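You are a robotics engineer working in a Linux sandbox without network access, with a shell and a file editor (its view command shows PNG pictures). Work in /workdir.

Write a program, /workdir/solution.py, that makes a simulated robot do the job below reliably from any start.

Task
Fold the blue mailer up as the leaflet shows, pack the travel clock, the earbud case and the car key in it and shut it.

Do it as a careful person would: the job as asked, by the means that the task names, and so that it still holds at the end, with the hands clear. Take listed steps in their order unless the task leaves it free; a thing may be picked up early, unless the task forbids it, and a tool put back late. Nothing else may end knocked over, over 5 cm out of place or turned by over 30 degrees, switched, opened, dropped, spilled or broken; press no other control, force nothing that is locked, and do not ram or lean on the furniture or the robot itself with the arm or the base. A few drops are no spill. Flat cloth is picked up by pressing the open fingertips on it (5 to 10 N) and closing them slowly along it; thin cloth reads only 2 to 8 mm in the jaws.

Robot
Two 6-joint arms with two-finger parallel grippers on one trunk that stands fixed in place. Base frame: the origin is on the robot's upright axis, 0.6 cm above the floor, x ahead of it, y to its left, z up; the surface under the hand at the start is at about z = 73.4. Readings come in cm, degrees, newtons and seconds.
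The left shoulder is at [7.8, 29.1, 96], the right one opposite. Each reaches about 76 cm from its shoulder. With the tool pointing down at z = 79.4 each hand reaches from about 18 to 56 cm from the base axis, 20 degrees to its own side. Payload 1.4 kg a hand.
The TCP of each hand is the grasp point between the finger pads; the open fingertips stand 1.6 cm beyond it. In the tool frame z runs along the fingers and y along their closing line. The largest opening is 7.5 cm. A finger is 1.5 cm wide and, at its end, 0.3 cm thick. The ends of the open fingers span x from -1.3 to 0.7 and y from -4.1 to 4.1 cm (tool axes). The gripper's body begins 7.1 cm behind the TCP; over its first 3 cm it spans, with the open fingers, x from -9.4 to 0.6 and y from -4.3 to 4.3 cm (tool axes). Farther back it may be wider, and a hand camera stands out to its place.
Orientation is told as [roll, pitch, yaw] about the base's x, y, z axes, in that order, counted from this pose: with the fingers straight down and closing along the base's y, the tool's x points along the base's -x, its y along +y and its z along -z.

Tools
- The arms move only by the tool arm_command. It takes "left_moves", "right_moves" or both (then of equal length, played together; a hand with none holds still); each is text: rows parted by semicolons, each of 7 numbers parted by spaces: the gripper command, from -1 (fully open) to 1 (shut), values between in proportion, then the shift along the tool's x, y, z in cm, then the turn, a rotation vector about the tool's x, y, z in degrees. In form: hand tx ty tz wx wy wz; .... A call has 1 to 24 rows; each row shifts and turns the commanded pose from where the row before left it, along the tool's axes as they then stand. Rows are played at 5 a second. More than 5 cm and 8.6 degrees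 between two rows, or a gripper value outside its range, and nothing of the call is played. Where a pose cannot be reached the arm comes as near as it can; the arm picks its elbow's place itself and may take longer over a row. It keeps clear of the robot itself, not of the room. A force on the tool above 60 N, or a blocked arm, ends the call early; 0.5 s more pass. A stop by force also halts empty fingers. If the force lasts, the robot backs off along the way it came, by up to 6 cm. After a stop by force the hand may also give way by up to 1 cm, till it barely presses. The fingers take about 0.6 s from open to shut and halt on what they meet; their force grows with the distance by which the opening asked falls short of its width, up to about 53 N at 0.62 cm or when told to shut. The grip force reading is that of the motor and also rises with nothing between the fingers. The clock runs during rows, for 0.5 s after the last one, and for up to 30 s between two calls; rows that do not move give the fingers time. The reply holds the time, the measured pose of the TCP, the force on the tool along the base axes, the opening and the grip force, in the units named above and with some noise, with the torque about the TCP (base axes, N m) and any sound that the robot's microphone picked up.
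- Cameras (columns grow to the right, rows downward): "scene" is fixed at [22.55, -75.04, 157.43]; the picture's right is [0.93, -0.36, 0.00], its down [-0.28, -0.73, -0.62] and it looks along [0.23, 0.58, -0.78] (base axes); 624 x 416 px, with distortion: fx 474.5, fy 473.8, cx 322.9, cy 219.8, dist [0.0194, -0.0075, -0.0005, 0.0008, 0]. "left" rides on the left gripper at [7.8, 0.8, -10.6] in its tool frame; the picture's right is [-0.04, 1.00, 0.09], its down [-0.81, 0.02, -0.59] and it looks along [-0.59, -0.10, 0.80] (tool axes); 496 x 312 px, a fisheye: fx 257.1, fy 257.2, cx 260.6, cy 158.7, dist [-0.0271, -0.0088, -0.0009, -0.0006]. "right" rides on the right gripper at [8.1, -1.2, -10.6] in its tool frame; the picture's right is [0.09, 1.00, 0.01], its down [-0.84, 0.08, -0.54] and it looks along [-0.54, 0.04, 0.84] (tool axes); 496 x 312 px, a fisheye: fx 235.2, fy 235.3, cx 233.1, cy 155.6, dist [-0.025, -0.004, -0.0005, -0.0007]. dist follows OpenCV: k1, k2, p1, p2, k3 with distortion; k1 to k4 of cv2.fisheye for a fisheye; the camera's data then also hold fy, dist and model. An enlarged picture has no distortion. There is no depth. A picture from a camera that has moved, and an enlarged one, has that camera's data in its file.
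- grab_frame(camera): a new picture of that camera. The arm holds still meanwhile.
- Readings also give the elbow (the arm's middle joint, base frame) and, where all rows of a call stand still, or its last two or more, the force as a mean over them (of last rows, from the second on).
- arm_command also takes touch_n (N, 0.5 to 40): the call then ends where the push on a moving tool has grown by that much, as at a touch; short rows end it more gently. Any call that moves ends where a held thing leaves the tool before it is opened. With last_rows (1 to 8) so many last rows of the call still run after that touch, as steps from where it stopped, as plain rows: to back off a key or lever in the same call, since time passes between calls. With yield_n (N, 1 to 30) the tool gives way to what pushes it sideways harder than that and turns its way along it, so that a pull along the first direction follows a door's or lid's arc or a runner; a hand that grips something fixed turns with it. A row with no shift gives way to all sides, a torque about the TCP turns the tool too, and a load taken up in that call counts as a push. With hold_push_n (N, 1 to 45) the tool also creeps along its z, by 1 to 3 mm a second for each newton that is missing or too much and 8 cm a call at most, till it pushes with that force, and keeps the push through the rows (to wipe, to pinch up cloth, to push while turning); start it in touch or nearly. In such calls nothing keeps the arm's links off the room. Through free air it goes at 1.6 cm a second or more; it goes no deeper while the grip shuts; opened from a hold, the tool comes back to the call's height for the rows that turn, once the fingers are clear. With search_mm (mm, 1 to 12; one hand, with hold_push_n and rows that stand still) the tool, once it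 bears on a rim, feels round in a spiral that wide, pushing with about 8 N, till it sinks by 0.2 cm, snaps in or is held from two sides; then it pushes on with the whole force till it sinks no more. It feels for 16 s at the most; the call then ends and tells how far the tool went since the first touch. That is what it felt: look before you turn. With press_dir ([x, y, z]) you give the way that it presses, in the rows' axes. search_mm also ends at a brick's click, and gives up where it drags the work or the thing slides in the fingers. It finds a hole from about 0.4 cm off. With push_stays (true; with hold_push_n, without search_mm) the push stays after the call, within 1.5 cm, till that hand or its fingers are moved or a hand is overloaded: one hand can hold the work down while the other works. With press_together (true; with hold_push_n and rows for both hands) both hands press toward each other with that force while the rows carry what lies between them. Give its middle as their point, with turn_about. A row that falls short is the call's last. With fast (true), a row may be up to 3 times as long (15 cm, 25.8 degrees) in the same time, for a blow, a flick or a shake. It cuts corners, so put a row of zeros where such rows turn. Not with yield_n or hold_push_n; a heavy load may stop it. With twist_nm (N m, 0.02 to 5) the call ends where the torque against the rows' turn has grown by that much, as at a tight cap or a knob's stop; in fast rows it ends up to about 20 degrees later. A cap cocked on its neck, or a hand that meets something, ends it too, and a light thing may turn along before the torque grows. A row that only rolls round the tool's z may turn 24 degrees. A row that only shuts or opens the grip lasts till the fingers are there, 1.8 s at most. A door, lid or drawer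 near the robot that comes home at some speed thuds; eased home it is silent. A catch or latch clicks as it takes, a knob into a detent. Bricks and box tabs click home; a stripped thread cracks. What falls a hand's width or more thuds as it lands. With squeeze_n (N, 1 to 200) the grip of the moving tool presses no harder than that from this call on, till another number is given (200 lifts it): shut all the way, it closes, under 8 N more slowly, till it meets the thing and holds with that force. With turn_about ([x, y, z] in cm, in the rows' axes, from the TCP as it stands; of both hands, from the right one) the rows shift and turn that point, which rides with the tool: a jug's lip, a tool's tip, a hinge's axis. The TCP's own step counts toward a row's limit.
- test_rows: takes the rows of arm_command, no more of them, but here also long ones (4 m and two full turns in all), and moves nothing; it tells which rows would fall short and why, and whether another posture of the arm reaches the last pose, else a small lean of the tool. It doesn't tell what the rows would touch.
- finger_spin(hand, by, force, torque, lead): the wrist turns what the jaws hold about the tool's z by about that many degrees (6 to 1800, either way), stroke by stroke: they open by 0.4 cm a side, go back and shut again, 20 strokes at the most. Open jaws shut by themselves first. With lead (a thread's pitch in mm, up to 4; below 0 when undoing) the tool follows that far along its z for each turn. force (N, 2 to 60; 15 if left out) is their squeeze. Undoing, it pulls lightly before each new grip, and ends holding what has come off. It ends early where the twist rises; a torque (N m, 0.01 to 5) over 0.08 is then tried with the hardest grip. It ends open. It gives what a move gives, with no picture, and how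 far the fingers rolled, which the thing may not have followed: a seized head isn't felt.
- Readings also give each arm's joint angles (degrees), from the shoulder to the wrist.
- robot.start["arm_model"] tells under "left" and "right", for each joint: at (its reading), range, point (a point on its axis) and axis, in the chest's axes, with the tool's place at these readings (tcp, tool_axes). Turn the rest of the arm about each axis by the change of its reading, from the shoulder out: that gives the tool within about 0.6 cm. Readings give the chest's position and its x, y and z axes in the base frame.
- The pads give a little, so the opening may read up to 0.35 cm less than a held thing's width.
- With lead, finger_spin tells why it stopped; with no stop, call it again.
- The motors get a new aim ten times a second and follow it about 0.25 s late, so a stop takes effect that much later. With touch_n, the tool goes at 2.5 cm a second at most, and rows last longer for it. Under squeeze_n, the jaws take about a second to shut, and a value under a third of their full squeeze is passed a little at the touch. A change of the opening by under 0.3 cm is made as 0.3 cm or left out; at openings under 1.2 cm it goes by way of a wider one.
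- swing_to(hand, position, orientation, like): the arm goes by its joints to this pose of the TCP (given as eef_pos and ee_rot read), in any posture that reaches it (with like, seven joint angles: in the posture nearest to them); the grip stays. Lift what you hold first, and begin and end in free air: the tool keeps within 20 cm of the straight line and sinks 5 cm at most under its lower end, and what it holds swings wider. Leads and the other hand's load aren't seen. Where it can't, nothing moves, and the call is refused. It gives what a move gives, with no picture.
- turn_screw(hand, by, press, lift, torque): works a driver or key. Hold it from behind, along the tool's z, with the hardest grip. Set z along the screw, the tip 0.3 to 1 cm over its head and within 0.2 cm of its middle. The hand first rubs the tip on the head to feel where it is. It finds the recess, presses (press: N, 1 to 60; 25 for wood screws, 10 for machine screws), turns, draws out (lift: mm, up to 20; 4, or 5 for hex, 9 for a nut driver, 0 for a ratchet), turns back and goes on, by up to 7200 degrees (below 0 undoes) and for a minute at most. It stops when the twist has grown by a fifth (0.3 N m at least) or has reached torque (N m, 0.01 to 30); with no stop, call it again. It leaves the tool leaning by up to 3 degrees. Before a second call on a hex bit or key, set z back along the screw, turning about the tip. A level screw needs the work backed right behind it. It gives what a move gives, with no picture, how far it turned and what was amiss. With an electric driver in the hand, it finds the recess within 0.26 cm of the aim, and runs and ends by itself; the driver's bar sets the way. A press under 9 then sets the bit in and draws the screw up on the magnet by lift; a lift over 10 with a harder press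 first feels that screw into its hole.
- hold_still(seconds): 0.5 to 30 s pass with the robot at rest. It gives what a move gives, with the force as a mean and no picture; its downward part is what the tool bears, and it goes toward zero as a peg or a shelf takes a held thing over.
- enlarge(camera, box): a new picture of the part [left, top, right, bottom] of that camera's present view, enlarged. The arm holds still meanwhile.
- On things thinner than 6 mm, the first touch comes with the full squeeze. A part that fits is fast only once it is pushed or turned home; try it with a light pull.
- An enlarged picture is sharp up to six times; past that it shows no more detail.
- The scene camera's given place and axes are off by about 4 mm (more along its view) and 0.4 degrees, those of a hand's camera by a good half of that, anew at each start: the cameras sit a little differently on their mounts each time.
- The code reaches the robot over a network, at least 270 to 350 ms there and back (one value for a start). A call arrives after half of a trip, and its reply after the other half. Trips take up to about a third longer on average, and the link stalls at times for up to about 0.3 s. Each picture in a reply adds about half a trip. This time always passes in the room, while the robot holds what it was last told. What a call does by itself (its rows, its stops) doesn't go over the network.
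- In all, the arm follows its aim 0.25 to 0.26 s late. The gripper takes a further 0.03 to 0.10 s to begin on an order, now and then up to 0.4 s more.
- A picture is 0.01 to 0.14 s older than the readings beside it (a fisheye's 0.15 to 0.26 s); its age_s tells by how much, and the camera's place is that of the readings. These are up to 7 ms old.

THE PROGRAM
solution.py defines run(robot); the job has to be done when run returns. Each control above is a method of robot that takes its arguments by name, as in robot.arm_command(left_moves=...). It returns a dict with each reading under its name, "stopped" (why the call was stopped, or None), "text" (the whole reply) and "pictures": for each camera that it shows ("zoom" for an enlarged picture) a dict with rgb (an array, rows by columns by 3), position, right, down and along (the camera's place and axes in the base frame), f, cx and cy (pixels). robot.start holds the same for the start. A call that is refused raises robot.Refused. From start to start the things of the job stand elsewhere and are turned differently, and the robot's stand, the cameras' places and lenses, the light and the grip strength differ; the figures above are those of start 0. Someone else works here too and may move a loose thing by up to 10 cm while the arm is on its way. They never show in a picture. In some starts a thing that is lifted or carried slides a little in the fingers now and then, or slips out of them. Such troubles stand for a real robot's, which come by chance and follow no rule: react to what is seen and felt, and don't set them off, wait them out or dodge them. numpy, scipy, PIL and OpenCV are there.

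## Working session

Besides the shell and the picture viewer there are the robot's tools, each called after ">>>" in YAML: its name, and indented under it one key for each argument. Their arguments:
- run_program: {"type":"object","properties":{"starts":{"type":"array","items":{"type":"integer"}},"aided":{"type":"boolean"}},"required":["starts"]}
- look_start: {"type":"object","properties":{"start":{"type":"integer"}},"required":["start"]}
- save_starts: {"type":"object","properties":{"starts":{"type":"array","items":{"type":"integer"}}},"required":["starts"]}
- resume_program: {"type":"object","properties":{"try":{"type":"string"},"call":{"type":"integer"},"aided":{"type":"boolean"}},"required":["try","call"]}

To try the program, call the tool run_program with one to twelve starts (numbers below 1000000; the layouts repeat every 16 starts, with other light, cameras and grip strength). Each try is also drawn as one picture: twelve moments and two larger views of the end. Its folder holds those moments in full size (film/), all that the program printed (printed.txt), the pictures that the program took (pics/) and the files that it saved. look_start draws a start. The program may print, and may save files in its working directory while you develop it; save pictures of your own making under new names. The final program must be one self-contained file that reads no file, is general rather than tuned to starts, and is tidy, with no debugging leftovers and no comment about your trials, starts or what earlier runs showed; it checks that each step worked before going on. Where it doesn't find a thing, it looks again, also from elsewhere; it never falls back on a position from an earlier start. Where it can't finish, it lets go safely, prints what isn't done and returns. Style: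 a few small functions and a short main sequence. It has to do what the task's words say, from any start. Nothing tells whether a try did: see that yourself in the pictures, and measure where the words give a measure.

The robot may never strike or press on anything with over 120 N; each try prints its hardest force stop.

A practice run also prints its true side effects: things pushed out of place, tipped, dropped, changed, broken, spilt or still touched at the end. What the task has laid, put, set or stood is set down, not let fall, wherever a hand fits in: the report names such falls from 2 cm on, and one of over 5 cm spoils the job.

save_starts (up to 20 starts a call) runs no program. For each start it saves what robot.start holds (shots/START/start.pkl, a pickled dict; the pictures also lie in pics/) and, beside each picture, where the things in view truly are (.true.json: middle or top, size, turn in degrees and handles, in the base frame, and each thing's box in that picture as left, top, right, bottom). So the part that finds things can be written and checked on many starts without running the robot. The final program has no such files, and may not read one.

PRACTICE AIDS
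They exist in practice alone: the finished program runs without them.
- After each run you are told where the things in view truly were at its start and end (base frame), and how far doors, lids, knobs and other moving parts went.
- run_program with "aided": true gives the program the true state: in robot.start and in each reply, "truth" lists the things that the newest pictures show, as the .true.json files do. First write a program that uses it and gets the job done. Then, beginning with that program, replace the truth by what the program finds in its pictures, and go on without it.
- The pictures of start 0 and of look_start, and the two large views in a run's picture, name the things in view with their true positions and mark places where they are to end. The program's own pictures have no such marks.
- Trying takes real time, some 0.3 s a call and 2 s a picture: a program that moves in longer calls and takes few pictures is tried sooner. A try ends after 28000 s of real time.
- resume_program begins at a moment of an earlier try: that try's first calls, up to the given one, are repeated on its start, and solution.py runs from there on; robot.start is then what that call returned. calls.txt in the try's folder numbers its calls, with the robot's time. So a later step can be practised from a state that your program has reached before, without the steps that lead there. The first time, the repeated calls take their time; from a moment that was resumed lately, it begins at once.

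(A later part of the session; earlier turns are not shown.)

View /workdir/runs/002_start3/pics/001_zoom.png

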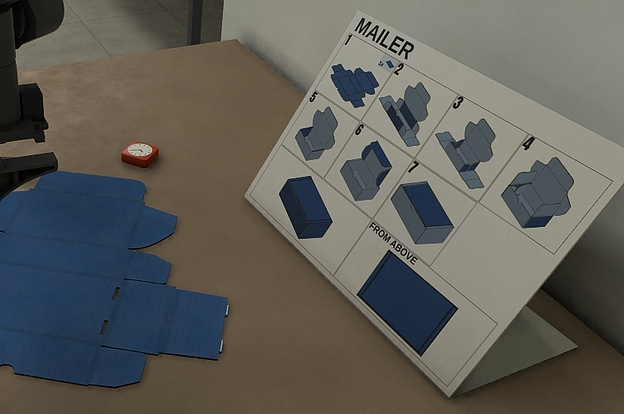

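View /workdir/runs/002_start3/pics/002_zoom.png

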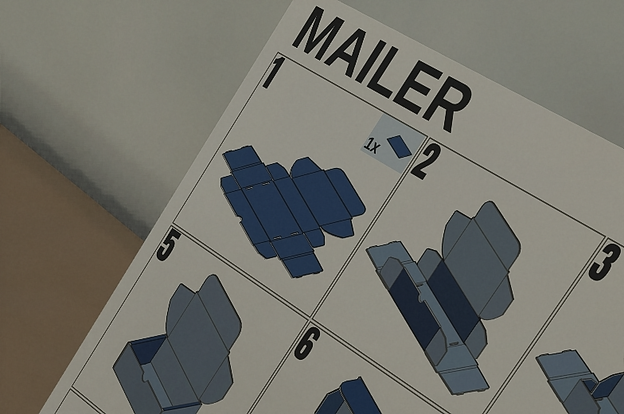

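View /workdir/runs/002_start3/pics/003_zoom.png

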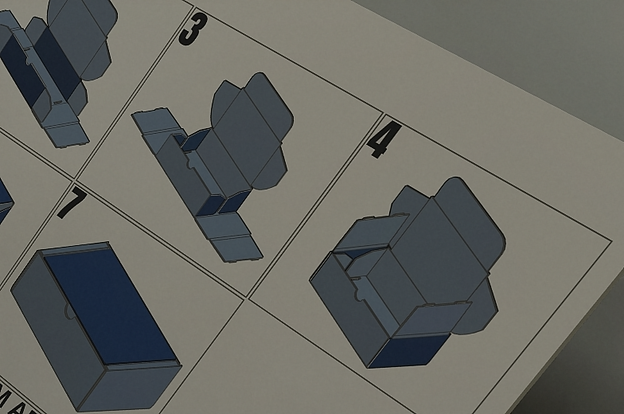

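View /workdir/runs/002_start3/pics/004_zoom.png

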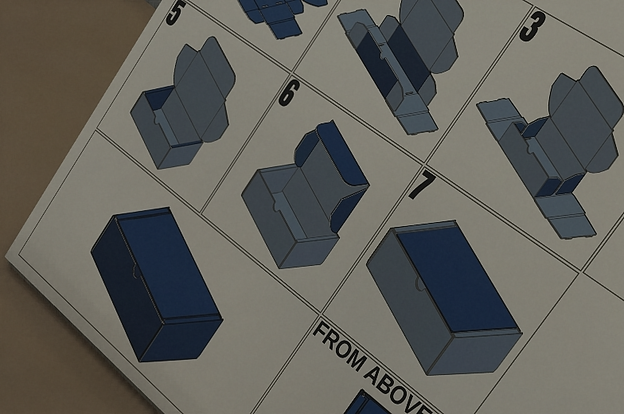

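View /workdir/runs/002_start3/pics/005_zoom.png

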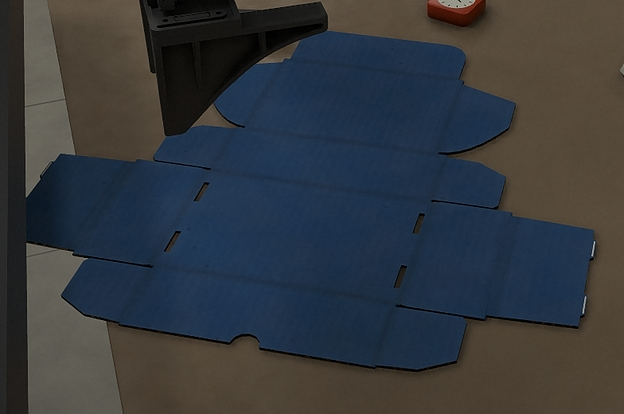

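View /workdir/runs/002_start3/pics/006_zoom.png

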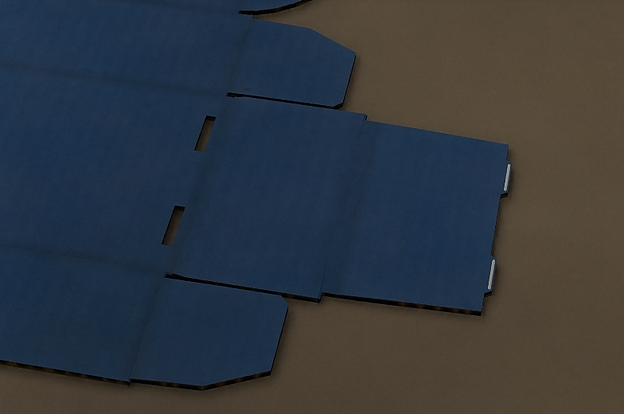

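View /workdir/runs/002_start3/pics/007_zoom.png

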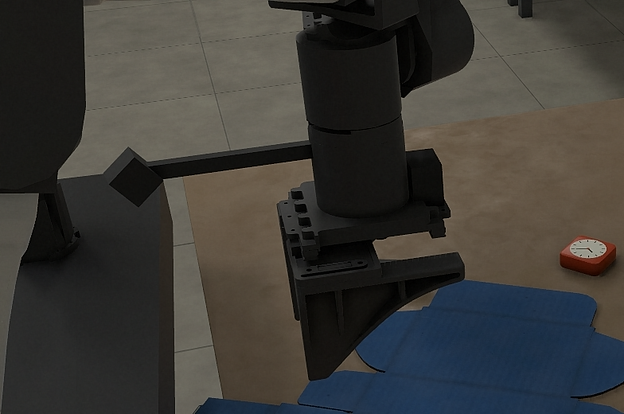

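View /workdir/runs/002_start3/film.png

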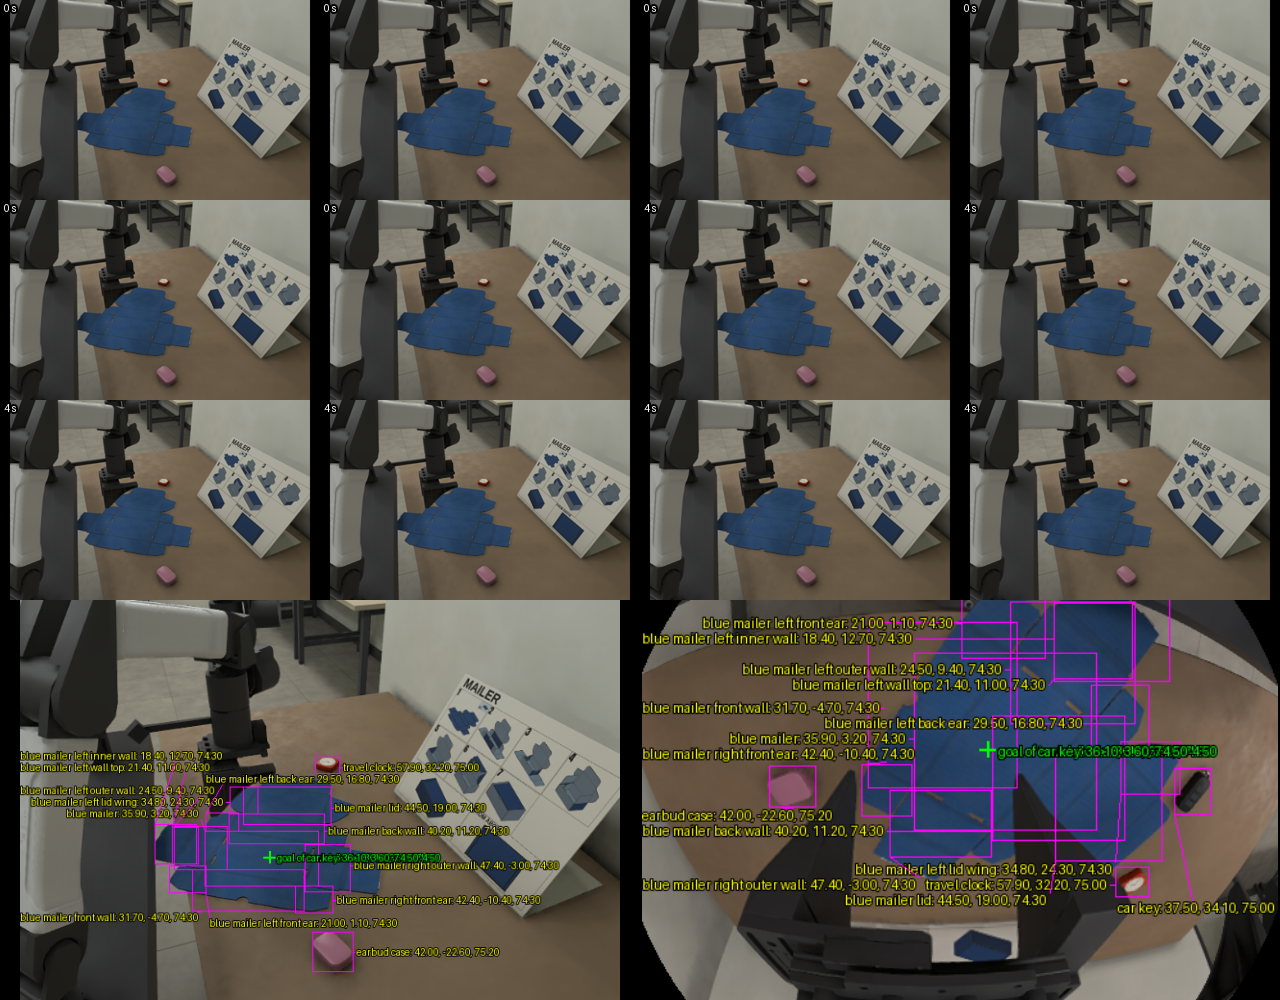

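```bash
mkdir -p /workdir/dev && cd /workdir && cat > dev/util.py <<'E'
import json,pickle,glob,numpy as np,cv2
from PIL import Image
from scipy.spatial.transform import Rotation as Rot
def loadpic(path):
    d=json.load(open(path[:-4]+'.json')); d={k:(np.array(v) if isinstance(v,list) else v) for k,v in d.items()}
    d['rgb']=np.array(Image.open(path).convert('RGB')); return d
def proj(p,X):
    X=np.asarray(X,float); R=np.array([p['right'],p['down'],p['along']])
    c=(X-p['position'])@R.T
    if p.get('model')=='fisheye':
        r=np.hypot(c[...,0],c[...,1]); th=np.arctan2(r,c[...,2]); k=p['dist']
        td=th*(1+k[0]*th**2+k[1]*th**4+k[2]*th**6+k[3]*th**8); s=td/np.maximum(r,1e-9); x=c[...,0]*s;y=c[...,1]*s
    else:
        x=c[...,0]/c[...,2];y=c[...,1]/c[...,2]
        if 'dist' in p:
            k1,k2,p1,p2,k3=p['dist'];r2=x*x+y*y;g=1+k1*r2+k2*r2**2+k3*r2**3
            x,y=x*g+2*p1*x*y+p2*(r2+2*x*x),y*g+p1*(r2+2*y*y)+2*p2*x*y
    return np.stack([p['f']*x+p['cx'],p.get('fy',p['f'])*y+p['cy']],-1)
def truth(i):
    T={}
    for c in ['scene','left','right']:
        for t in json.load(open(f'/workdir/shots/{i}/pics/000_{c}.true.json'))['things']: T[t['name']]=t
    return T
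def start(i): return pickle.load(open(f'/workdir/shots/{i}/start.pkl','rb'))
def rect(p,c,yaw,z,ur,vr,s):
    u,v=np.meshgrid(np.arange(ur[0],ur[1],1/s),np.arange(vr[1],vr[0],-1/s)); a=np.radians(yaw)
    X=np.stack([c[0]+u*np.cos(a)-v*np.sin(a),c[1]+u*np.sin(a)+v*np.cos(a),u*0+z],-1)
    q=proj(p,X).astype(np.float32)
    return cv2.remap(p['rgb'],q[...,0],q[...,1],cv2.INTER_CUBIC)
E
cat > /tmp/t.py <<'E'
import sys; sys.path.insert(0,'dev')
from util import *
from collections import defaultdict
D=defaultdict(list)
for i in range(16):
    T=truth(i); m=T['blue mailer']; c=np.array(m['centre'])
    a=np.radians(m['yaw']); R=np.array([[np.cos(a),np.sin(a),0],[-np.sin(a),np.cos(a),0],[0,0,1]])
    for n,t in T.items():
        if 'pivot' in t: D[n].append(np.r_[R@(np.array(t['pivot'])-c),R@(np.array(t['centre'])-c),R@(np.array(t.get('handles',[c])[0])-c)])
for n,v in sorted(D.items()): print(n[12:].ljust(18),len(v),np.round(np.mean(v,0),2),np.round(np.std(v,0).max(),2))
E
python3 /tmp/t.py
cat > solution.py <<'E'
def run(robot):
    for b in ([140,170,380,360],[140,190,260,270],[140,260,260,340],[230,175,365,265],[220,265,355,355],[190,230,280,290]):
        robot.enlarge(camera="scene", box=b)
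E
```

```text
back wall          14 [-0.    5.91  0.   -0.01  9.07  0.    0.    0.    0.  ] 0.08
front wall         13 [-0.02 -5.89  0.   -0.02 -9.    0.    0.    0.    0.  ] 0.06
left back ear      11 [ -9.48   9.16   0.   -12.11   8.96   0.   -14.16   8.58   0.  ] 0.07
left front ear     10 [ -9.51  -9.09   0.   -12.14  -8.88   0.   -14.2   -8.49   0.  ] 0.07
left inner wall    13 [-1.683e+01  1.000e-02  0.000e+00 -1.993e+01  1.000e-02  0.000e+00
 -2.225e+01  2.000e-02  0.000e+00] 0.13
left lid wing      10 [ -8.72  17.81   0.   -11.03  18.02   0.   -13.31  19.24   0.  ] 0.12
left outer wall    11 [ -9.84   0.03   0.   -13.01   0.04   0.     0.     0.     0.  ] 0.09
left wall top      12 [-16.13   0.03   0.   -16.51   0.03   0.     0.     0.     0.  ] 0.09
lid                8 [-1.000e-02  1.221e+01  0.000e+00 -0.000e+00  1.796e+01  0.000e+00
  0.000e+00  0.000e+00  0.000e+00] 0.1
right back ear     9 [ 9.45  9.11  0.   12.12  8.93  0.   14.16  8.52  0.  ] 0.07
right front ear    15 [ 9.46 -9.11  0.   12.1  -8.91  0.   14.19 -8.52  0.  ] 0.08
right inner wall   10 [1.680e+01 1.000e-02 0.000e+00 1.989e+01 1.000e-02 0.000e+00 2.223e+01
 2.000e-02 0.000e+00] 0.12
right lid wing     7 [ 8.66 17.78  0.   11.01 18.01  0.   13.26 19.22  0.  ] 0.11
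right outer wall   15 [ 9.82  0.    0.   12.99  0.02  0.    0.    0.    0.  ] 0.08
right wall top     13 [1.612e+01 0.000e+00 0.000e+00 1.647e+01 1.000e-02 0.000e+00 0.000e+00
 0.000e+00 0.000e+00] 0.09
tuck flap          5 [-0.000e+00  2.367e+01  0.000e+00 -2.000e-02  2.645e+01  0.000e+00
 -2.000e-02  2.844e+01  0.000e+00] 0.16
```

```bash
cd /workdir && cat > solution.py <<'E'
def run(robot):
    for b in ([210,150,420,295],[235,150,325,210],[305,170,395,230],[235,235,325,295],[305,215,395,275],[235,195,325,255]):
        robot.enlarge(camera="scene", box=b)
E
```

```text
(no output)
```

>>> run_program:
  starts: [8]
  aided: true

```text
start 8: the program ran to its end; ended at 3 s after 6 calls; force stops 0; side effects: none; picture: runs/003_start8/film.png
truly, at the start (base frame, cm): blue mailer middle [40.1, 9.6, 73.5], turned -112.0 degrees; travel clock middle [52.6, 41.3, 74.2], turned -87.0 degrees; blue mailer inside top [40.5, 9.4, 73.7], turned -112.0 degrees; earbud case middle [25.8, 42.6, 74.5], turned -94.0 degrees; car key middle [44.0, -30.2, 74.2], turned -148.0 degrees; blue mailer left front ear middle [36.5, 24.2, 73.5], turned to -0.0 degrees (shut 90.0, open 0.0); blue mailer left wall top middle [46.4, 24.8, 73.5], turned to 0.0 degrees (shut 90.0, open 0.0); blue mailer left inner wall middle [47.7, 28.0, 73.5], turned to 0.0 degrees (shut 90.0, open 0.0); blue mailer left outer wall middle [45.1, 21.6, 73.5], turned to -0.0 degrees (shut 90.0, open 0.0); blue mailer front wall middle [31.8, 13.0, 73.5], turned to 0.0 degrees (shut 90.0, open 0.0); blue mailer left back ear middle [53.0, 17.4, 73.5], turned to 0.0 degrees (shut 90.0, open 0.0); blue mailer right inner wall middle [32.6, -8.9, 73.5], turned to 0.0 degrees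 (shut 90.0, open 0.0); blue mailer right front ear middle [27.3, 1.7, 73.5], turned to -0.0 degrees (shut 90.0, open 0.0); blue mailer back wall middle [48.5, 6.1, 73.5], turned to -0.0 degrees (shut 90.0, open 0.0); blue mailer right wall top middle [33.9, -5.7, 73.5], turned to 0.0 degrees (shut 90.0, open 0.0); blue mailer right outer wall middle [35.2, -2.5, 73.5], turned to -0.0 degrees (shut 90.0, open 0.0)
truly, at the end (base frame, cm): blue mailer middle [40.1, 9.6, 73.5], turned -112.0 degrees; travel clock middle [52.6, 41.3, 74.2], turned -87.0 degrees; blue mailer inside top [40.5, 9.4, 73.7], turned -112.0 degrees; earbud case middle [25.8, 42.6, 74.5], turned -94.0 degrees; car key middle [44.0, -30.2, 74.2], turned -148.0 degrees; blue mailer left front ear middle [36.5, 24.2, 73.5], turned to -0.0 degrees (shut 90.0, open 0.0); blue mailer left wall top middle [46.4, 24.8, 73.5], turned to 0.0 degrees (shut 90.0, open 0.0); blue mailer left inner wall middle [47.7, 28.0, 73.5], turned to 0.0 degrees (shut 90.0, open 0.0); blue mailer left outer wall middle [45.1, 21.6, 73.5], turned to -0.0 degrees (shut 90.0, open 0.0); blue mailer front wall middle [31.8, 13.0, 73.5], turned to 0.0 degrees (shut 90.0, open 0.0); blue mailer left back ear middle [53.0, 17.4, 73.5], turned to 0.0 degrees (shut 90.0, open 0.0); blue mailer right inner wall middle [32.6, -8.9, 73.5], turned to 0.0 degrees (shut 90.0, open 0.0); blue mailer right front ear middle [27.3, 1.7, 73.5], turned to -0.0 degrees (shut 90.0, open 0.0); blue mailer back wall middle [48.5, 6.1, 73.5], turned to -0.0 degrees (shut 90.0, open 0.0); blue mailer right wall top middle [33.9, -5.7, 73.5], turned to 0.0 degrees (shut 90.0, open 0.0); blue mailer right outer wall middle [35.2, -2.5, 73.5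], turned to -0.0 degrees (shut 90.0, open 0.0)
truly, parts that move: blue mailer left front ear turns from 90 (shut) to 0 (open) degrees: -0 at the start, -0 to -0 on the way, -0 at the end; blue mailer left wall top turns from 90 (shut) to 0 (open) degrees: 0 at the start, 0 to 0 on the way, 0 at the end; blue mailer left inner wall turns from 90 (shut) to 0 (open) degrees: 0 at the start, 0 to 0 on the way, 0 at the end; blue mailer left outer wall turns from 90 (shut) to 0 (open) degrees: -0 at the start, -0 to -0 on the way, -0 at the end; blue mailer front wall turns from 90 (shut) to 0 (open) degrees: 0 at the start, 0 to 0 on the way, 0 at the end; blue mailer left back ear turns from 90 (shut) to 0 (open) degrees: 0 at the start, 0 to 0 on the way, 0 at the end; blue mailer right inner wall turns from 90 (shut) to 0 (open) degrees: 0 at the start, 0 to 0 on the way, 0 at the end; blue mailer right front ear turns from 90 (shut) to 0 (open) degrees: -0 at the start, -0 to -0 on the way, -0 at the end
```

```bash
cd /workdir && cat > /tmp/t.py <<'E'
import sys; sys.path.insert(0,'dev')
from util import *
s=36; ur=(-24,24); vr=(-13.5,30.5)
acc=None
for k in [1,2,3,4,5,6]:
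    p=loadpic(f'runs/003_start8/pics/00{k}_zoom.png')
    im=rect(p,[40.1,9.6],-112.3,73.7,ur,vr,s)
    p['rgb']=np.full_like(p['rgb'],255); m=rect(p,[40.1,9.6],-112.3,73.7,ur,vr,s)[...,0]==255
    m=cv2.erode(m.astype(np.uint8),np.ones((9,9)))>0
    if acc is None: acc=im
    else: acc[m]=im[m]
acc=np.clip(acc*1.6,0,255).astype(np.uint8)
for u in range(-24,25,2):
    x=int((u-ur[0])*s); cv2.putText(acc,str(u),(x-8,12),0,.4,(255,255,0))
    for v in range(-12,31,2):
        y=int((vr[1]-v)*s); cv2.circle(acc,(x,y),1,(255,255,0),-1); cv2.putText(acc,str(v),(0,y+4),0,.4,(255,255,0))
Image.fromarray(acc).save('pics/rect.png')
E
python3 /tmp/t.py
```

```text
(no output)
```

View /workdir/pics/rect.png

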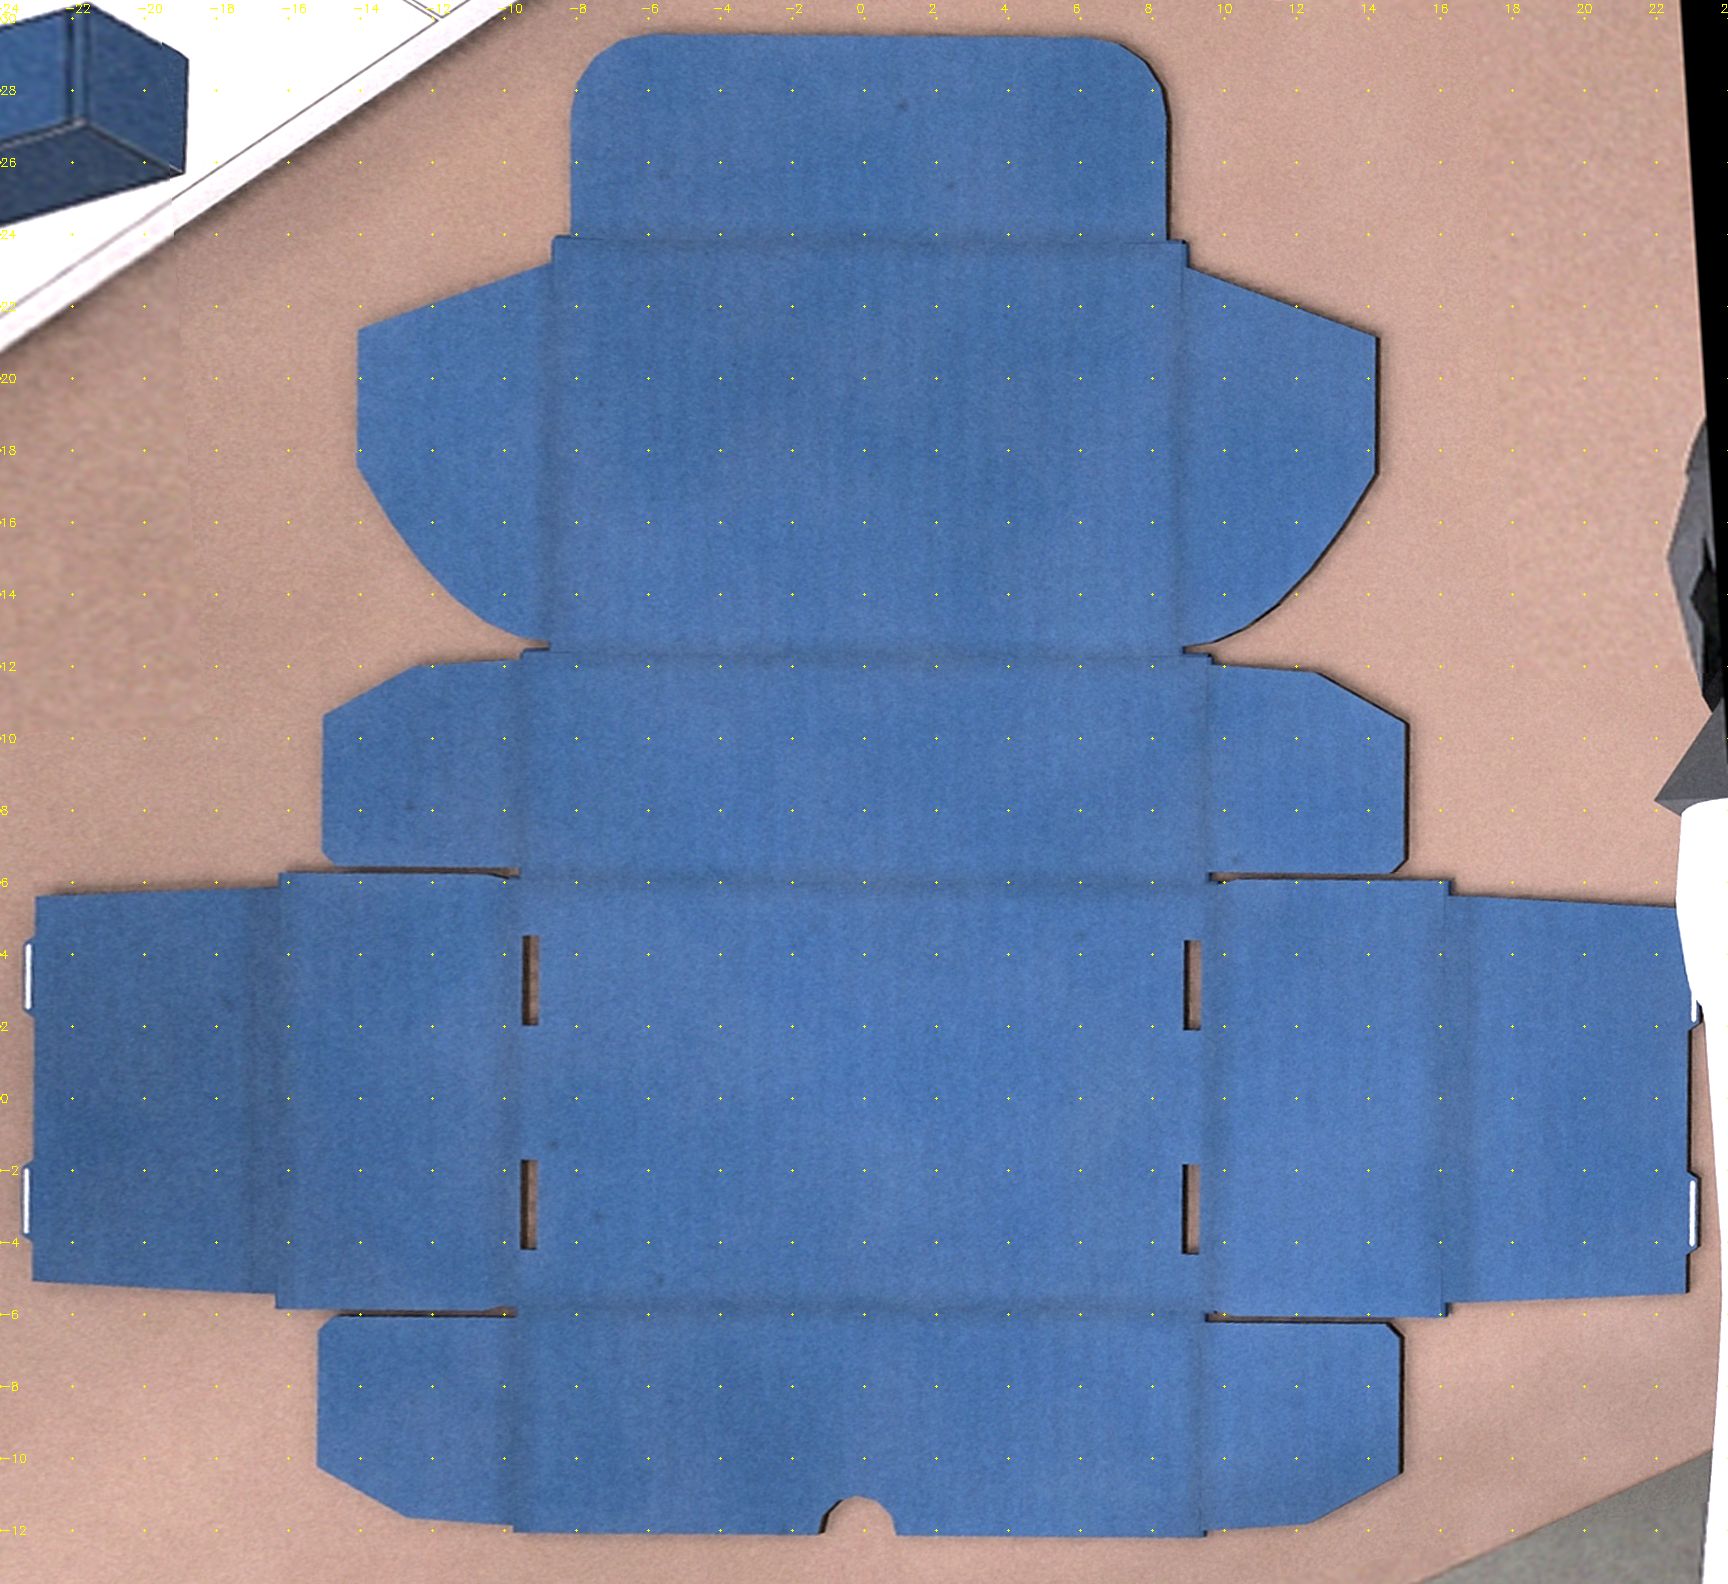

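```bash
cd /workdir && cat >> dev/util.py <<'E'
HALF=[(0,-11.14),(0.55,-11.28),(0.92,-11.66),(1.05,-12.19),(9.61,-12.19),(9.63,-11.98),(12.5,-11.84),(15.03,-10.44),(15.03,-6.66),(14.6,-6.24),(14.6,-6.06),(16.25,-6.06),(16.25,-5.66),(22.96,-5.32),
(22.96,5.32),(16.25,5.66),(16.25,6.06),(14.6,6.06),(14.6,6.24),(15.03,6.66),(15.03,10.44),(12.5,11.84),(9.6,12.02),(9.6,12.67),(10.6,13.08),(11.7,13.95),(13,15.45),(14.14,17.38),(14.14,21.15),(8.8,23.03),(8.79,23.79),(8.26,23.79),(8.26,27.3),(7.97,28.35),(7.1,29.18),(6.05,29.43),(0,29.43)]
OUT=np.array(HALF+[(-u,v) for u,v in HALF[-2:0:-1]])
def boxpose(T):
    """precise pose from the pivots"""
    P={'back wall':(0,5.9),'front wall':(0,-5.9),'lid':(0,12.21),'tuck flap':(0,23.67)}
    for s,n in((-1,'left'),(1,'right')):
        P.update({n+' back ear':(9.48*s,9.12),n+' front ear':(9.48*s,-9.1),n+' inner wall':(16.82*s,0),n+' wall top':(16.12*s,0),n+' outer wall':(9.83*s,0),n+' lid wing':(8.69*s,17.8)})
    A=[(0,0)];B=[T['blue mailer']['centre'][:2]]
    for n,p in P.items():
        if 'blue mailer '+n in T: A.append(p);B.append(T['blue mailer '+n]['pivot'][:2])
    A=np.array(A)@[1,1j];B=np.array(B)@[1,1j]
    r=np.sum((B-B.mean())*np.conj(A-A.mean()));r/=abs(r);c=B.mean()-r*A.mean()
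    M=np.eye(4);M[:3,:3]=Rot.from_euler('z',np.angle(r)).as_matrix();z=T['blue mailer']
    M[:3,3]=[c.real,c.imag,(z['centre'][2]+sum(z['foot_top_z']))/3]; return M
E
cat > /tmp/t.py <<'E'
import sys; sys.path.insert(0,'dev')
from util import *
from scipy.optimize import least_squares
from scipy.ndimage import map_coordinates
pts=[];nrm=[]
for a,b in zip(OUT,np.roll(OUT,-1,0)):
    L=np.linalg.norm(b-a)
    if L<.8: continue
    for t in (np.arange(int(L/.5))+.5)/int(L/.5): pts.append(a+t*(b-a)); nrm.append([(b-a)[1]/L,-(b-a)[0]/L])
pts=np.c_[pts,np.full(len(pts),.1)];nrm=np.c_[nrm,np.zeros(len(pts))]
def moved(p,x,about):
    R=Rot.from_rotvec(x[:3]).as_matrix();q=dict(p)
    for k in('right','down','along'):q[k]=R@p[k]
    q['position']=about+R@(p['position']-about)+x[3:];return q
ims=[]
for i in range(16):
    S=start(i);M=boxpose(truth(i));X=pts@M[:3,:3].T+M[:3,3];N=nrm@M[:3,:3].T
    for c in('left','right','scene'):
        p=S['pictures'][c];about=np.array(S[c+'_eef_pos']) if c!='scene' else M[:3,3]
        f=cv2.GaussianBlur(p['rgb'].astype(np.float32),(0,0),.7);b=(f[...,2]-f[...,0])/(f[...,2]+f[...,0]+20)
        x=np.zeros(6)
        for w in (30,25,20,12,8,5,3,3):
            q=moved(p,x,about);a=proj(q,X);t=proj(q,X+.1*np.cross([0,0,1],N))-a;n=np.c_[t[:,1],-t[:,0]];n/=np.linalg.norm(n,axis=1)[:,None]
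            n*=np.sign(np.sum(n*(proj(q,X+.1*N)-a),1))[:,None]
            s=np.arange(-w-2,w+2.1,.25);g=a[:,None]+s[None,:,None]*n[:,None]
            v=map_coordinates(b,[g[...,1],g[...,0]],order=1,cval=0)
            d=v[:,6:-10]-v[:,10:-6];d=np.where((v[:,:-16]>.12)&(v[:,16:]<-.08),d,0);k=d.argmax(1);ok=d.max(1)>.05
            tg=a+s[8:-8][k][:,None]*n
            r=least_squares(lambda x:np.r_[np.sum((proj(moved(p,x,about),X[ok])-tg[ok])*n[ok],1),x[3:]*.3,x[:3]*3],x,loss='soft_l1',f_scale=w/6);x=r.x
        print(i,c,ok.sum(),'rms %.2f'%np.sqrt(np.mean(r.fun**2)),'rot',np.round(np.degrees(x[:3]),1),'shift',np.round(x[3:],2),end=' | ' if c!='scene' else '\n')
E
python3 /tmp/t.py
```

```text
0 left 247 rms 0.38 rot [-1.1 -0.4  0.4] shift [-0.57  0.12  0.48] | 0 right 250 rms 0.34 rot [-2.3 -1.9  1.7] shift [-0.1   0.27 -0.28] | 0 scene 266 rms 0.35 rot [-0.2 -0.  -0.8] shift [ 0.68 -1.51  0.52]
1 left 192 rms 0.46 rot [-1.5 -3.8 -5.2] shift [-0.46  0.23  0.32] | 1 right 247 rms 0.30 rot [ 0.7 -0.8  2.5] shift [-0.85  0.25  0.09] | 1 scene 258 rms 0.31 rot [-0.3  0.2 -0.1] shift [ 0.14 -0.49 -0.78]
2 left 273 rms 0.36 rot [-0.8  2.5  0.8] shift [-0.7   0.46  0.39] | 2 right 240 rms 0.34 rot [ 0.4 -0.2  3.2] shift [-0.19  0.24  0.07] | 2 scene 290 rms 0.34 rot [-0.1 -0.2 -0.1] shift [ 0.38 -0.44  0.47]
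3 left 226 rms 0.29 rot [ 0.9 -4.3 -3.9] shift [ 0.05 -0.56  0.1 ] | 3 right 213 rms 0.22 rot [-3.4  0.8  1.5] shift [ 0.34 -0.74 -0.35] | 3 scene 227 rms 0.41 rot [-0.3  0.1 -0.7] shift [ 1.01 -0.84 -0.23]
4 left 224 rms 0.32 rot [ 1.2  2.  -1.9] shift [-0.19  0.44  0.42] | 4 right 236 rms 0.27 rot [-0.1  0.4 -0.3] shift [-0.18 -0.12 -0.17] | 4 scene 231 rms 0.27 rot [ 0.4  0.2 -0.6] shift [-0.97  0.42  0.69]
5 left 225 rms 0.35 rot [1.7 2.2 1.4] shift [-0.54  0.9   0.57] | 5 right 190 rms 0.35 rot [-0.6 -1.9  1.1] shift [-0.51 -0.45  0.43] | 5 scene 195 rms 0.27 rot [-0.3  0.2  0.1] shift [-0.6  -0.97  0.67]
6 left 234 rms 0.38 rot [ 0.9 -0.5  2.9] shift [ 0.09  0.15 -0.07] | 6 right 219 rms 0.43 rot [-2.2 -0.3  0.6] shift [-0.28 -0.35  0.27] | 6 scene 183 rms 0.41 rot [ 0.1 -0.2 -0.3] shift [0.34 0.26 0.69]
7 left 213 rms 0.61 rot [-0.4  0.6 -0.1] shift [-0.28  0.37  0.24] | 7 right 189 rms 0.37 rot [ 2.  -0.  -2.9] shift [ 0.15  0.29 -0.02] | 7 scene 291 rms 0.44 rot [ 0.2 -0.  -0. ] shift [-0.99  0.11  0.36]
8 left 252 rms 0.32 rot [-0.4  3.6  0.4] shift [0.32 0.16 0.21] | 8 right 266 rms 0.41 rot [ 1.8 -4.3 -0.9] shift [ 0.07 -0.81  0.4 ] | 8 scene 279 rms 0.23 rot [-0.  -0.1  0.4] shift [-0.08 -0.39  0.25]
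9 left 248 rms 0.31 rot [ 1.1  1.4 -0.6] shift [ 0.11  0.54 -0.28] | 9 right 255 rms 0.27 rot [-1.2  2.1  2.7] shift [-0.18 -0.35  0.06] | 9 scene 273 rms 0.23 rot [ 0.2  0.3 -0.5] shift [-1.37  0.33  0.05]
10 left 242 rms 0.39 rot [ 1.9 -1.8  1.2] shift [-0.24  0.38  0.29] | 10 right 234 rms 0.30 rot [ 0.6 -1.9  2.6] shift [-0.22 -0.04  0.31] | 10 scene 229 rms 0.28 rot [-0.7  0.1 -0.3] shift [ 0.56 -0.91 -0.97]
11 left 188 rms 0.47 rot [-0.3  1.   2. ] shift [0.04 0.4  0.02] | 11 right 172 rms 0.22 rot [ 1.5  0.4 -1.4] shift [-0.5   0.05  0.26] | 11 scene 155 rms 0.29 rot [ 0.1 -0.1  0.2] shift [ 0.11 -0.14 -0.11]
12 left 219 rms 0.37 rot [-2.7 -5.3  1.4] shift [-0.75 -1.19  0.41] | 12 right 267 rms 0.33 rot [1.1 0.8 3.5] shift [-0.06 -0.04  0.25] | 12 scene 285 rms 0.41 rot [-0.2 -0.1 -0.2] shift [ 0.35 -0.6   0.69]
13 left 268 rms 0.43 rot [-0.4  0.2  2.3] shift [-0.28  0.11  0.76] | 13 right 251 rms 0.39 rot [-4.3  1.3  4.1] shift [ 0.61 -1.52 -0.16] | 13 scene 226 rms 0.31 rot [-0.2  0.1  0. ] shift [-1.7   1.54  1.12]
14 left 230 rms 0.60 rot [ 1.4 -0.8  2.8] shift [-0.73 -0.1   0.04] | 14 right 255 rms 0.34 rot [-2.5  1.8 -1. ] shift [ 0.21 -0.05  0.16] | 14 scene 253 rms 0.35 rot [ 0.4 -0.2 -0.1] shift [0.65 0.5  0.25]
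15 left 263 rms 0.41 rot [ 0.7 -4.5  1. ] shift [-0.1   0.19 -0.08] | 15 right 252 rms 0.38 rot [ 1.2 -3.9  1.7] shift [-0.8   0.78  0.22] | 15 scene 180 rms 0.23 rot [0.1 0.3 0. ] shift [-0.44  0.35  0.11]
```

```bash
cd /workdir && cat > dev/base0.py <<'E'
import numpy as np, pickle
from scipy.spatial.transform import Rotation as Rot
DOWN = np.diag([-1., 1, -1])
def read_pose(r, h):
    T = np.eye(4); T[:3, :3] = Rot.from_euler('xyz', r[h + '_ee_rot'], degrees=True).as_matrix() @ DOWN; T[:3, 3] = r[h + '_eef_pos']; return T
def mk(p, R):
    T = np.eye(4); T[:3, :3] = R; T[:3, 3] = p; return T
def rot(ax, d): return Rot.from_euler(ax, d, degrees=True).as_matrix()
def rows_to(A, B, g, step=4, turn=8):
    w = Rot.from_matrix(A[:3, :3].T @ B[:3, :3]).as_rotvec(degrees=True); d = B[:3, 3] - A[:3, 3]
    n = max(1, int(np.ceil(max(np.linalg.norm(d) / step, np.linalg.norm(w) / turn))))
    return [[g, *((A[:3, :3] @ Rot.from_rotvec(w * k / n, degrees=True).as_matrix()).T @ d / n), *(w / n)] for k in range(n)]
def txt(rows): return '; '.join(' '.join('%.3f' % v for v in r) for r in rows)
def err(A, B): return np.round(B[:3, 3] - A[:3, 3], 2), np.round(Rot.from_matrix(B[:3, :3] @ A[:3, :3].T).as_rotvec(degrees=True), 1)
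E
cat dev/base0.py > solution.py; cat >> solution.py <<'E'
def run(robot):
    r = robot.start; log = [r]
    cmd = {h: read_pose(r, h) for h in ('left', 'right')}
    def go(h, T, g=-1, **k):
        r = robot.arm_command(**{h + '_moves': txt(rows_to(cmd[h], T, g))}, **k); cmd[h] = T
        print(h, r['clock'], np.round(T[:3, 3], 1), 'err', *err(T, read_pose(r, h)), r[h + '_ft_force'], r[h + '_joint angles'], r['stopped'], list(r['pictures']))
        return r
    r = go('left', cmd['left']); print(r['text'])
    go('left', cmd['left']); go('left', cmd['left'])
    go('right', mk([25, -45, 100], DOWN))
    rng = np.random.default_rng(0)
    for k in range(30):
        p = np.array([40, 10, 88]) + rng.uniform(-1, 1, 3) * [12, 14, 8]
        R = rot('xy', rng.uniform(-1, 1, 2) * [30, 25] + [-10, -10]) @ rot('z', rng.uniform(-100, 40)) @ DOWN
        go('left', mk(p, R))
        log.append(robot.grab_frame(camera='left'))
    print(log[-1].keys(), log[-1]['text'])
    pickle.dump(log, open('cal.pkl', 'wb'))
    c = robot.start['pictures']['scene']
    for g, yaw, tilt in ((-1, 0, 0), (1, 0, 0), (1, -90, 0), (-1, -90, 0)):
        T = mk([32, -5, 105], rot('x', -45) @ rot('z', yaw) @ DOWN)
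        go('left', T, g); go('left', T, g)
        d = T[:3, 3] - 6 * T[:3, 2] - 2 * T[:3, 0] - c['position']; x = c['cx'] + c['f'] * (d @ c['right']) / (d @ c['along']); y = c['cy'] + c['f'] * (d @ c['down']) / (d @ c['along'])
        log.append(robot.enlarge(camera='scene', box=[x - 75, y - 50, x + 75, y + 50]))
        log.append(robot.grab_frame(camera='left'))
    pickle.dump(log, open('cal.pkl', 'wb'))
E
```

```text
(no output)
```

>>> run_program:
  starts: [8]

```text
start 8: the program ran to its end; ended at 100 s after 80 calls; force stops 0; side effects: none; picture: runs/004_start8/film.png
truly, at the start (base frame, cm): blue mailer middle [40.1, 9.6, 73.5], turned -112.0 degrees; travel clock middle [52.6, 41.3, 74.2], turned -87.0 degrees; blue mailer inside top [40.5, 9.4, 73.7], turned -112.0 degrees; earbud case middle [25.8, 42.6, 74.5], turned -94.0 degrees; car key middle [44.0, -30.2, 74.2], turned -148.0 degrees; blue mailer left front ear middle [36.5, 24.2, 73.5], turned to -0.0 degrees (shut 90.0, open 0.0); blue mailer left wall top middle [46.4, 24.8, 73.5], turned to 0.0 degrees (shut 90.0, open 0.0); blue mailer left inner wall middle [47.7, 28.0, 73.5], turned to 0.0 degrees (shut 90.0, open 0.0); blue mailer left outer wall middle [45.1, 21.6, 73.5], turned to -0.0 degrees (shut 90.0, open 0.0); blue mailer front wall middle [31.8, 13.0, 73.5], turned to 0.0 degrees (shut 90.0, open 0.0); blue mailer left back ear middle [53.0, 17.4, 73.5], turned to 0.0 degrees (shut 90.0, open 0.0); blue mailer right inner wall middle [32.6, -8.9, 73.5], turned to 0.0 degrees (shut 90.0, open 0.0); blue mailer right front ear middle [27.3, 1.7, 73.5], turned to -0.0 degrees (shut 90.0, open 0.0); blue mailer back wall middle [48.5, 6.1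, 73.5], turned to -0.0 degrees (shut 90.0, open 0.0); blue mailer right wall top middle [33.9, -5.7, 73.5], turned to 0.0 degrees (shut 90.0, open 0.0); blue mailer right outer wall middle [35.2, -2.5, 73.5], turned to -0.0 degrees (shut 90.0, open 0.0)
truly, at the end (base frame, cm): blue mailer middle [39.7, 6.9, 73.5], turned -113.0 degrees; travel clock middle [52.6, 41.3, 74.2], turned -87.0 degrees; blue mailer inside top [40.1, 6.8, 73.7], turned -113.0 degrees; earbud case middle [25.8, 42.6, 74.5], turned -94.0 degrees; car key middle [44.0, -30.2, 74.2], turned -148.0 degrees; blue mailer right inner wall middle [31.9, -11.4, 73.5], turned to 0.0 degrees (shut 90.0, open 0.0); blue mailer right wall top middle [33.2, -8.2, 73.5], turned to 0.0 degrees (shut 90.0, open 0.0); blue mailer right outer wall middle [34.6, -5.0, 73.5], turned to -0.0 degrees (shut 90.0, open 0.0); blue mailer right back ear middle [43.1, -7.7, 73.5], turned to 0.1 degrees (shut 90.0, open 0.0); blue mailer right front ear middle [26.7, -0.7, 73.5], turned to 0.0 degrees (shut 90.0, open 0.0); blue mailer right lid wing middle [51.9, -10.3, 73.5], turned to 0.2 degrees (shut 90.0, open 0.0); blue mailer back wall middle [48.0, 3.3, 73.5], turned to -0.0 degrees (shut 90.0, open 0.0); blue mailer front wall middle [31.4, 10.5, 73.5], turned to 0.0 degrees (shut 90.0, open 0.0)
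truly, parts that move: blue mailer left front ear turns from 90 (shut) to 0 (open) degrees: -0 at the start, -0 to -0 on the way, 0 at the end; blue mailer left wall top turns from 90 (shut) to 0 (open) degrees: 0 at the start, 0 to 0 on the way, 0 at the end; blue mailer left inner wall turns from 90 (shut) to 0 (open) degrees: 0 at the start, 0 to 0 on the way, 0 at the end; blue mailer left outer wall turns from 90 (shut) to 0 (open) degrees: -0 at the start, -0 to -0 on the way, 0 at the end; blue mailer front wall turns from 90 (shut) to 0 (open) degrees: 0 at the start, 0 to 0 on the way, 0 at the end; blue mailer left back ear turns from 90 (shut) to 0 (open) degrees: 0 at the start, 0 to 0 on the way, 0 at the end; blue mailer right inner wall turns from 90 (shut) to 0 (open) degrees: 0 at the start, 0 to 0 on the way, 0 at the end; blue mailer right front ear turns from 90 (shut) to 0 (open) degrees: -0 at the start, -0 to -0 on the way, 0 at the end
None []
left 62.4 [49.3  2.3 82. ] err [ -2.42 -24.22  11.61] [ 16.5 -62.8   2.8] [0.7, 0.4, -1.3] [62.4, 74.9, 0.0, 17.3, 33.0, 137.6, 1.3] None []
left 64.3 [47.4 11.7 84.6] err [ -5.39 -25.08  10.05] [ 16.4 -62.5   3. ] [1.6, -2.4, -0.2] [61.2, 47.3, 0.0, 57.7, 39.1, 137.0, 28.9] None []
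left 66.2 [51.   6.3 88.8] err [ -9.22 -21.49   6.65] [-14.3 -57.4  48.4] [-0.5, 1.1, 0.4] [63.1, 67.1, 0.0, 17.7, 64.8, 138.1, 18.5] None []
left 69.5 [37.8 21.5 80.7] err [  1.02 -34.73  -0.96] [ -4.5 -53.4  24. ] [0.9, -1.3, -1.0] [67.1, 68.5, 0.0, 53.4, 57.9, 154.7, 117.3] None []
left 71.2 [28.2  6.2 81.3] err [ 10.34 -23.09  -1.99] [-10.4 -47.7  40.2] [-0.8, 1.5, 0.8] [69.1, 86.3, 0.0, 19.2, 74.7, 156.6, 115.5] None []
left 74.0 [50.7 -0.4 93.8] err [-7.27 -9.01 10.34] [-10.5 -48.6  40.3] [1.3, -1.8, -0.5] [58.9, 20.5, 0.0, 103.6, -23.7, 135.7, 5.6] None []
left 76.7 [39.7 23.3 92.4] err [ -8.57 -24.08  -1.58] [ -0.1 -53.8  27.1] [-0.7, -0.1, 2.0] [71.1, 14.4, 0.0, 145.2, -41.9, 157.4, 63.9] None []
left 79.9 [49.2 10.3 85.5] err [ -6.34 -16.43   9.97] [-28.5 -57.9  40.1] [-0.6, 1.5, 0.0] [59.6, 68.2, 0.0, 18.0, 86.4, 153.3, 45.3] None []
left 83.3 [49.1 18.7 90.7] err [-13.5  -17.97   1.59] [-26.  -57.6  38.4] [0.9, -1.8, -0.3] [52.3, 10.4, 0.0, 113.3, 29.7, 123.6, 92.3] None []
dict_keys(['stopped', 'text', 'taken', 'pictures']) taken
left 86.4 [ 32.  -5. 105.] err [ -6.85 -19.53  -2.61] [-20.8 -54.2  41.5] [0.0, 1.2, 0.4] [81.8, 30.9, 0.0, 107.1, -49.9, 142.7, 51.3] None []
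left 87.4 [ 32.  -5. 105.] err [ -6.85 -19.53  -2.61] [-20.8 -54.2  41.5] [-0.7, 2.3, 0.6] [81.8, 30.9, 0.0, 107.1, -49.9, 142.7, 51.3] None []
left 89.7 [ 32.  -5. 105.] err [ -6.87 -19.67  -2.53] [-20.9 -54.2  41.6] [-0.4, 0.5, 0.8] [81.8, 31.1, 0.0, 106.7, -49.8, 142.7, 51.3] None []
left 90.7 [ 32.  -5. 105.] err [ -6.87 -19.67  -2.53] [-20.9 -54.2  41.6] [0.3, 1.4, 1.3] [81.8, 31.1, 0.0, 106.7, -49.8, 142.7, 51.3] None []
left 94.9 [ 32.  -5. 105.] err [ -6.88 -19.65  -2.3 ] [-21.2 -54.   41.2] [0.4, 0.0, 0.9] [86.2, 39.2, 0.0, 90.0, -41.5, 146.7, -38.8] None []
left 95.9 [ 32.  -5. 105.] err [ -6.88 -19.65  -2.3 ] [-21.2 -53.9  41.3] [0.5, 1.3, 0.8] [86.2, 39.2, 0.0, 90.0, -41.5, 146.7, -38.8] None []
left 98.3 [ 32.  -5. 105.] err [ -6.91 -19.65  -2.27] [-21.2 -54.   41.2] [-0.6, 0.8, -0.1] [86.2, 39.2, 0.0, 90.0, -41.5, 146.7, -38.8] None []
left 99.3 [ 32.  -5. 105.] err [ -6.91 -19.65  -2.27] [-21.2 -54.   41.2] [-1.1, 0.2, 0.5] [86.2, 39.2, 0.0, 90.0, -41.5, 146.7, -38.8] None []
```

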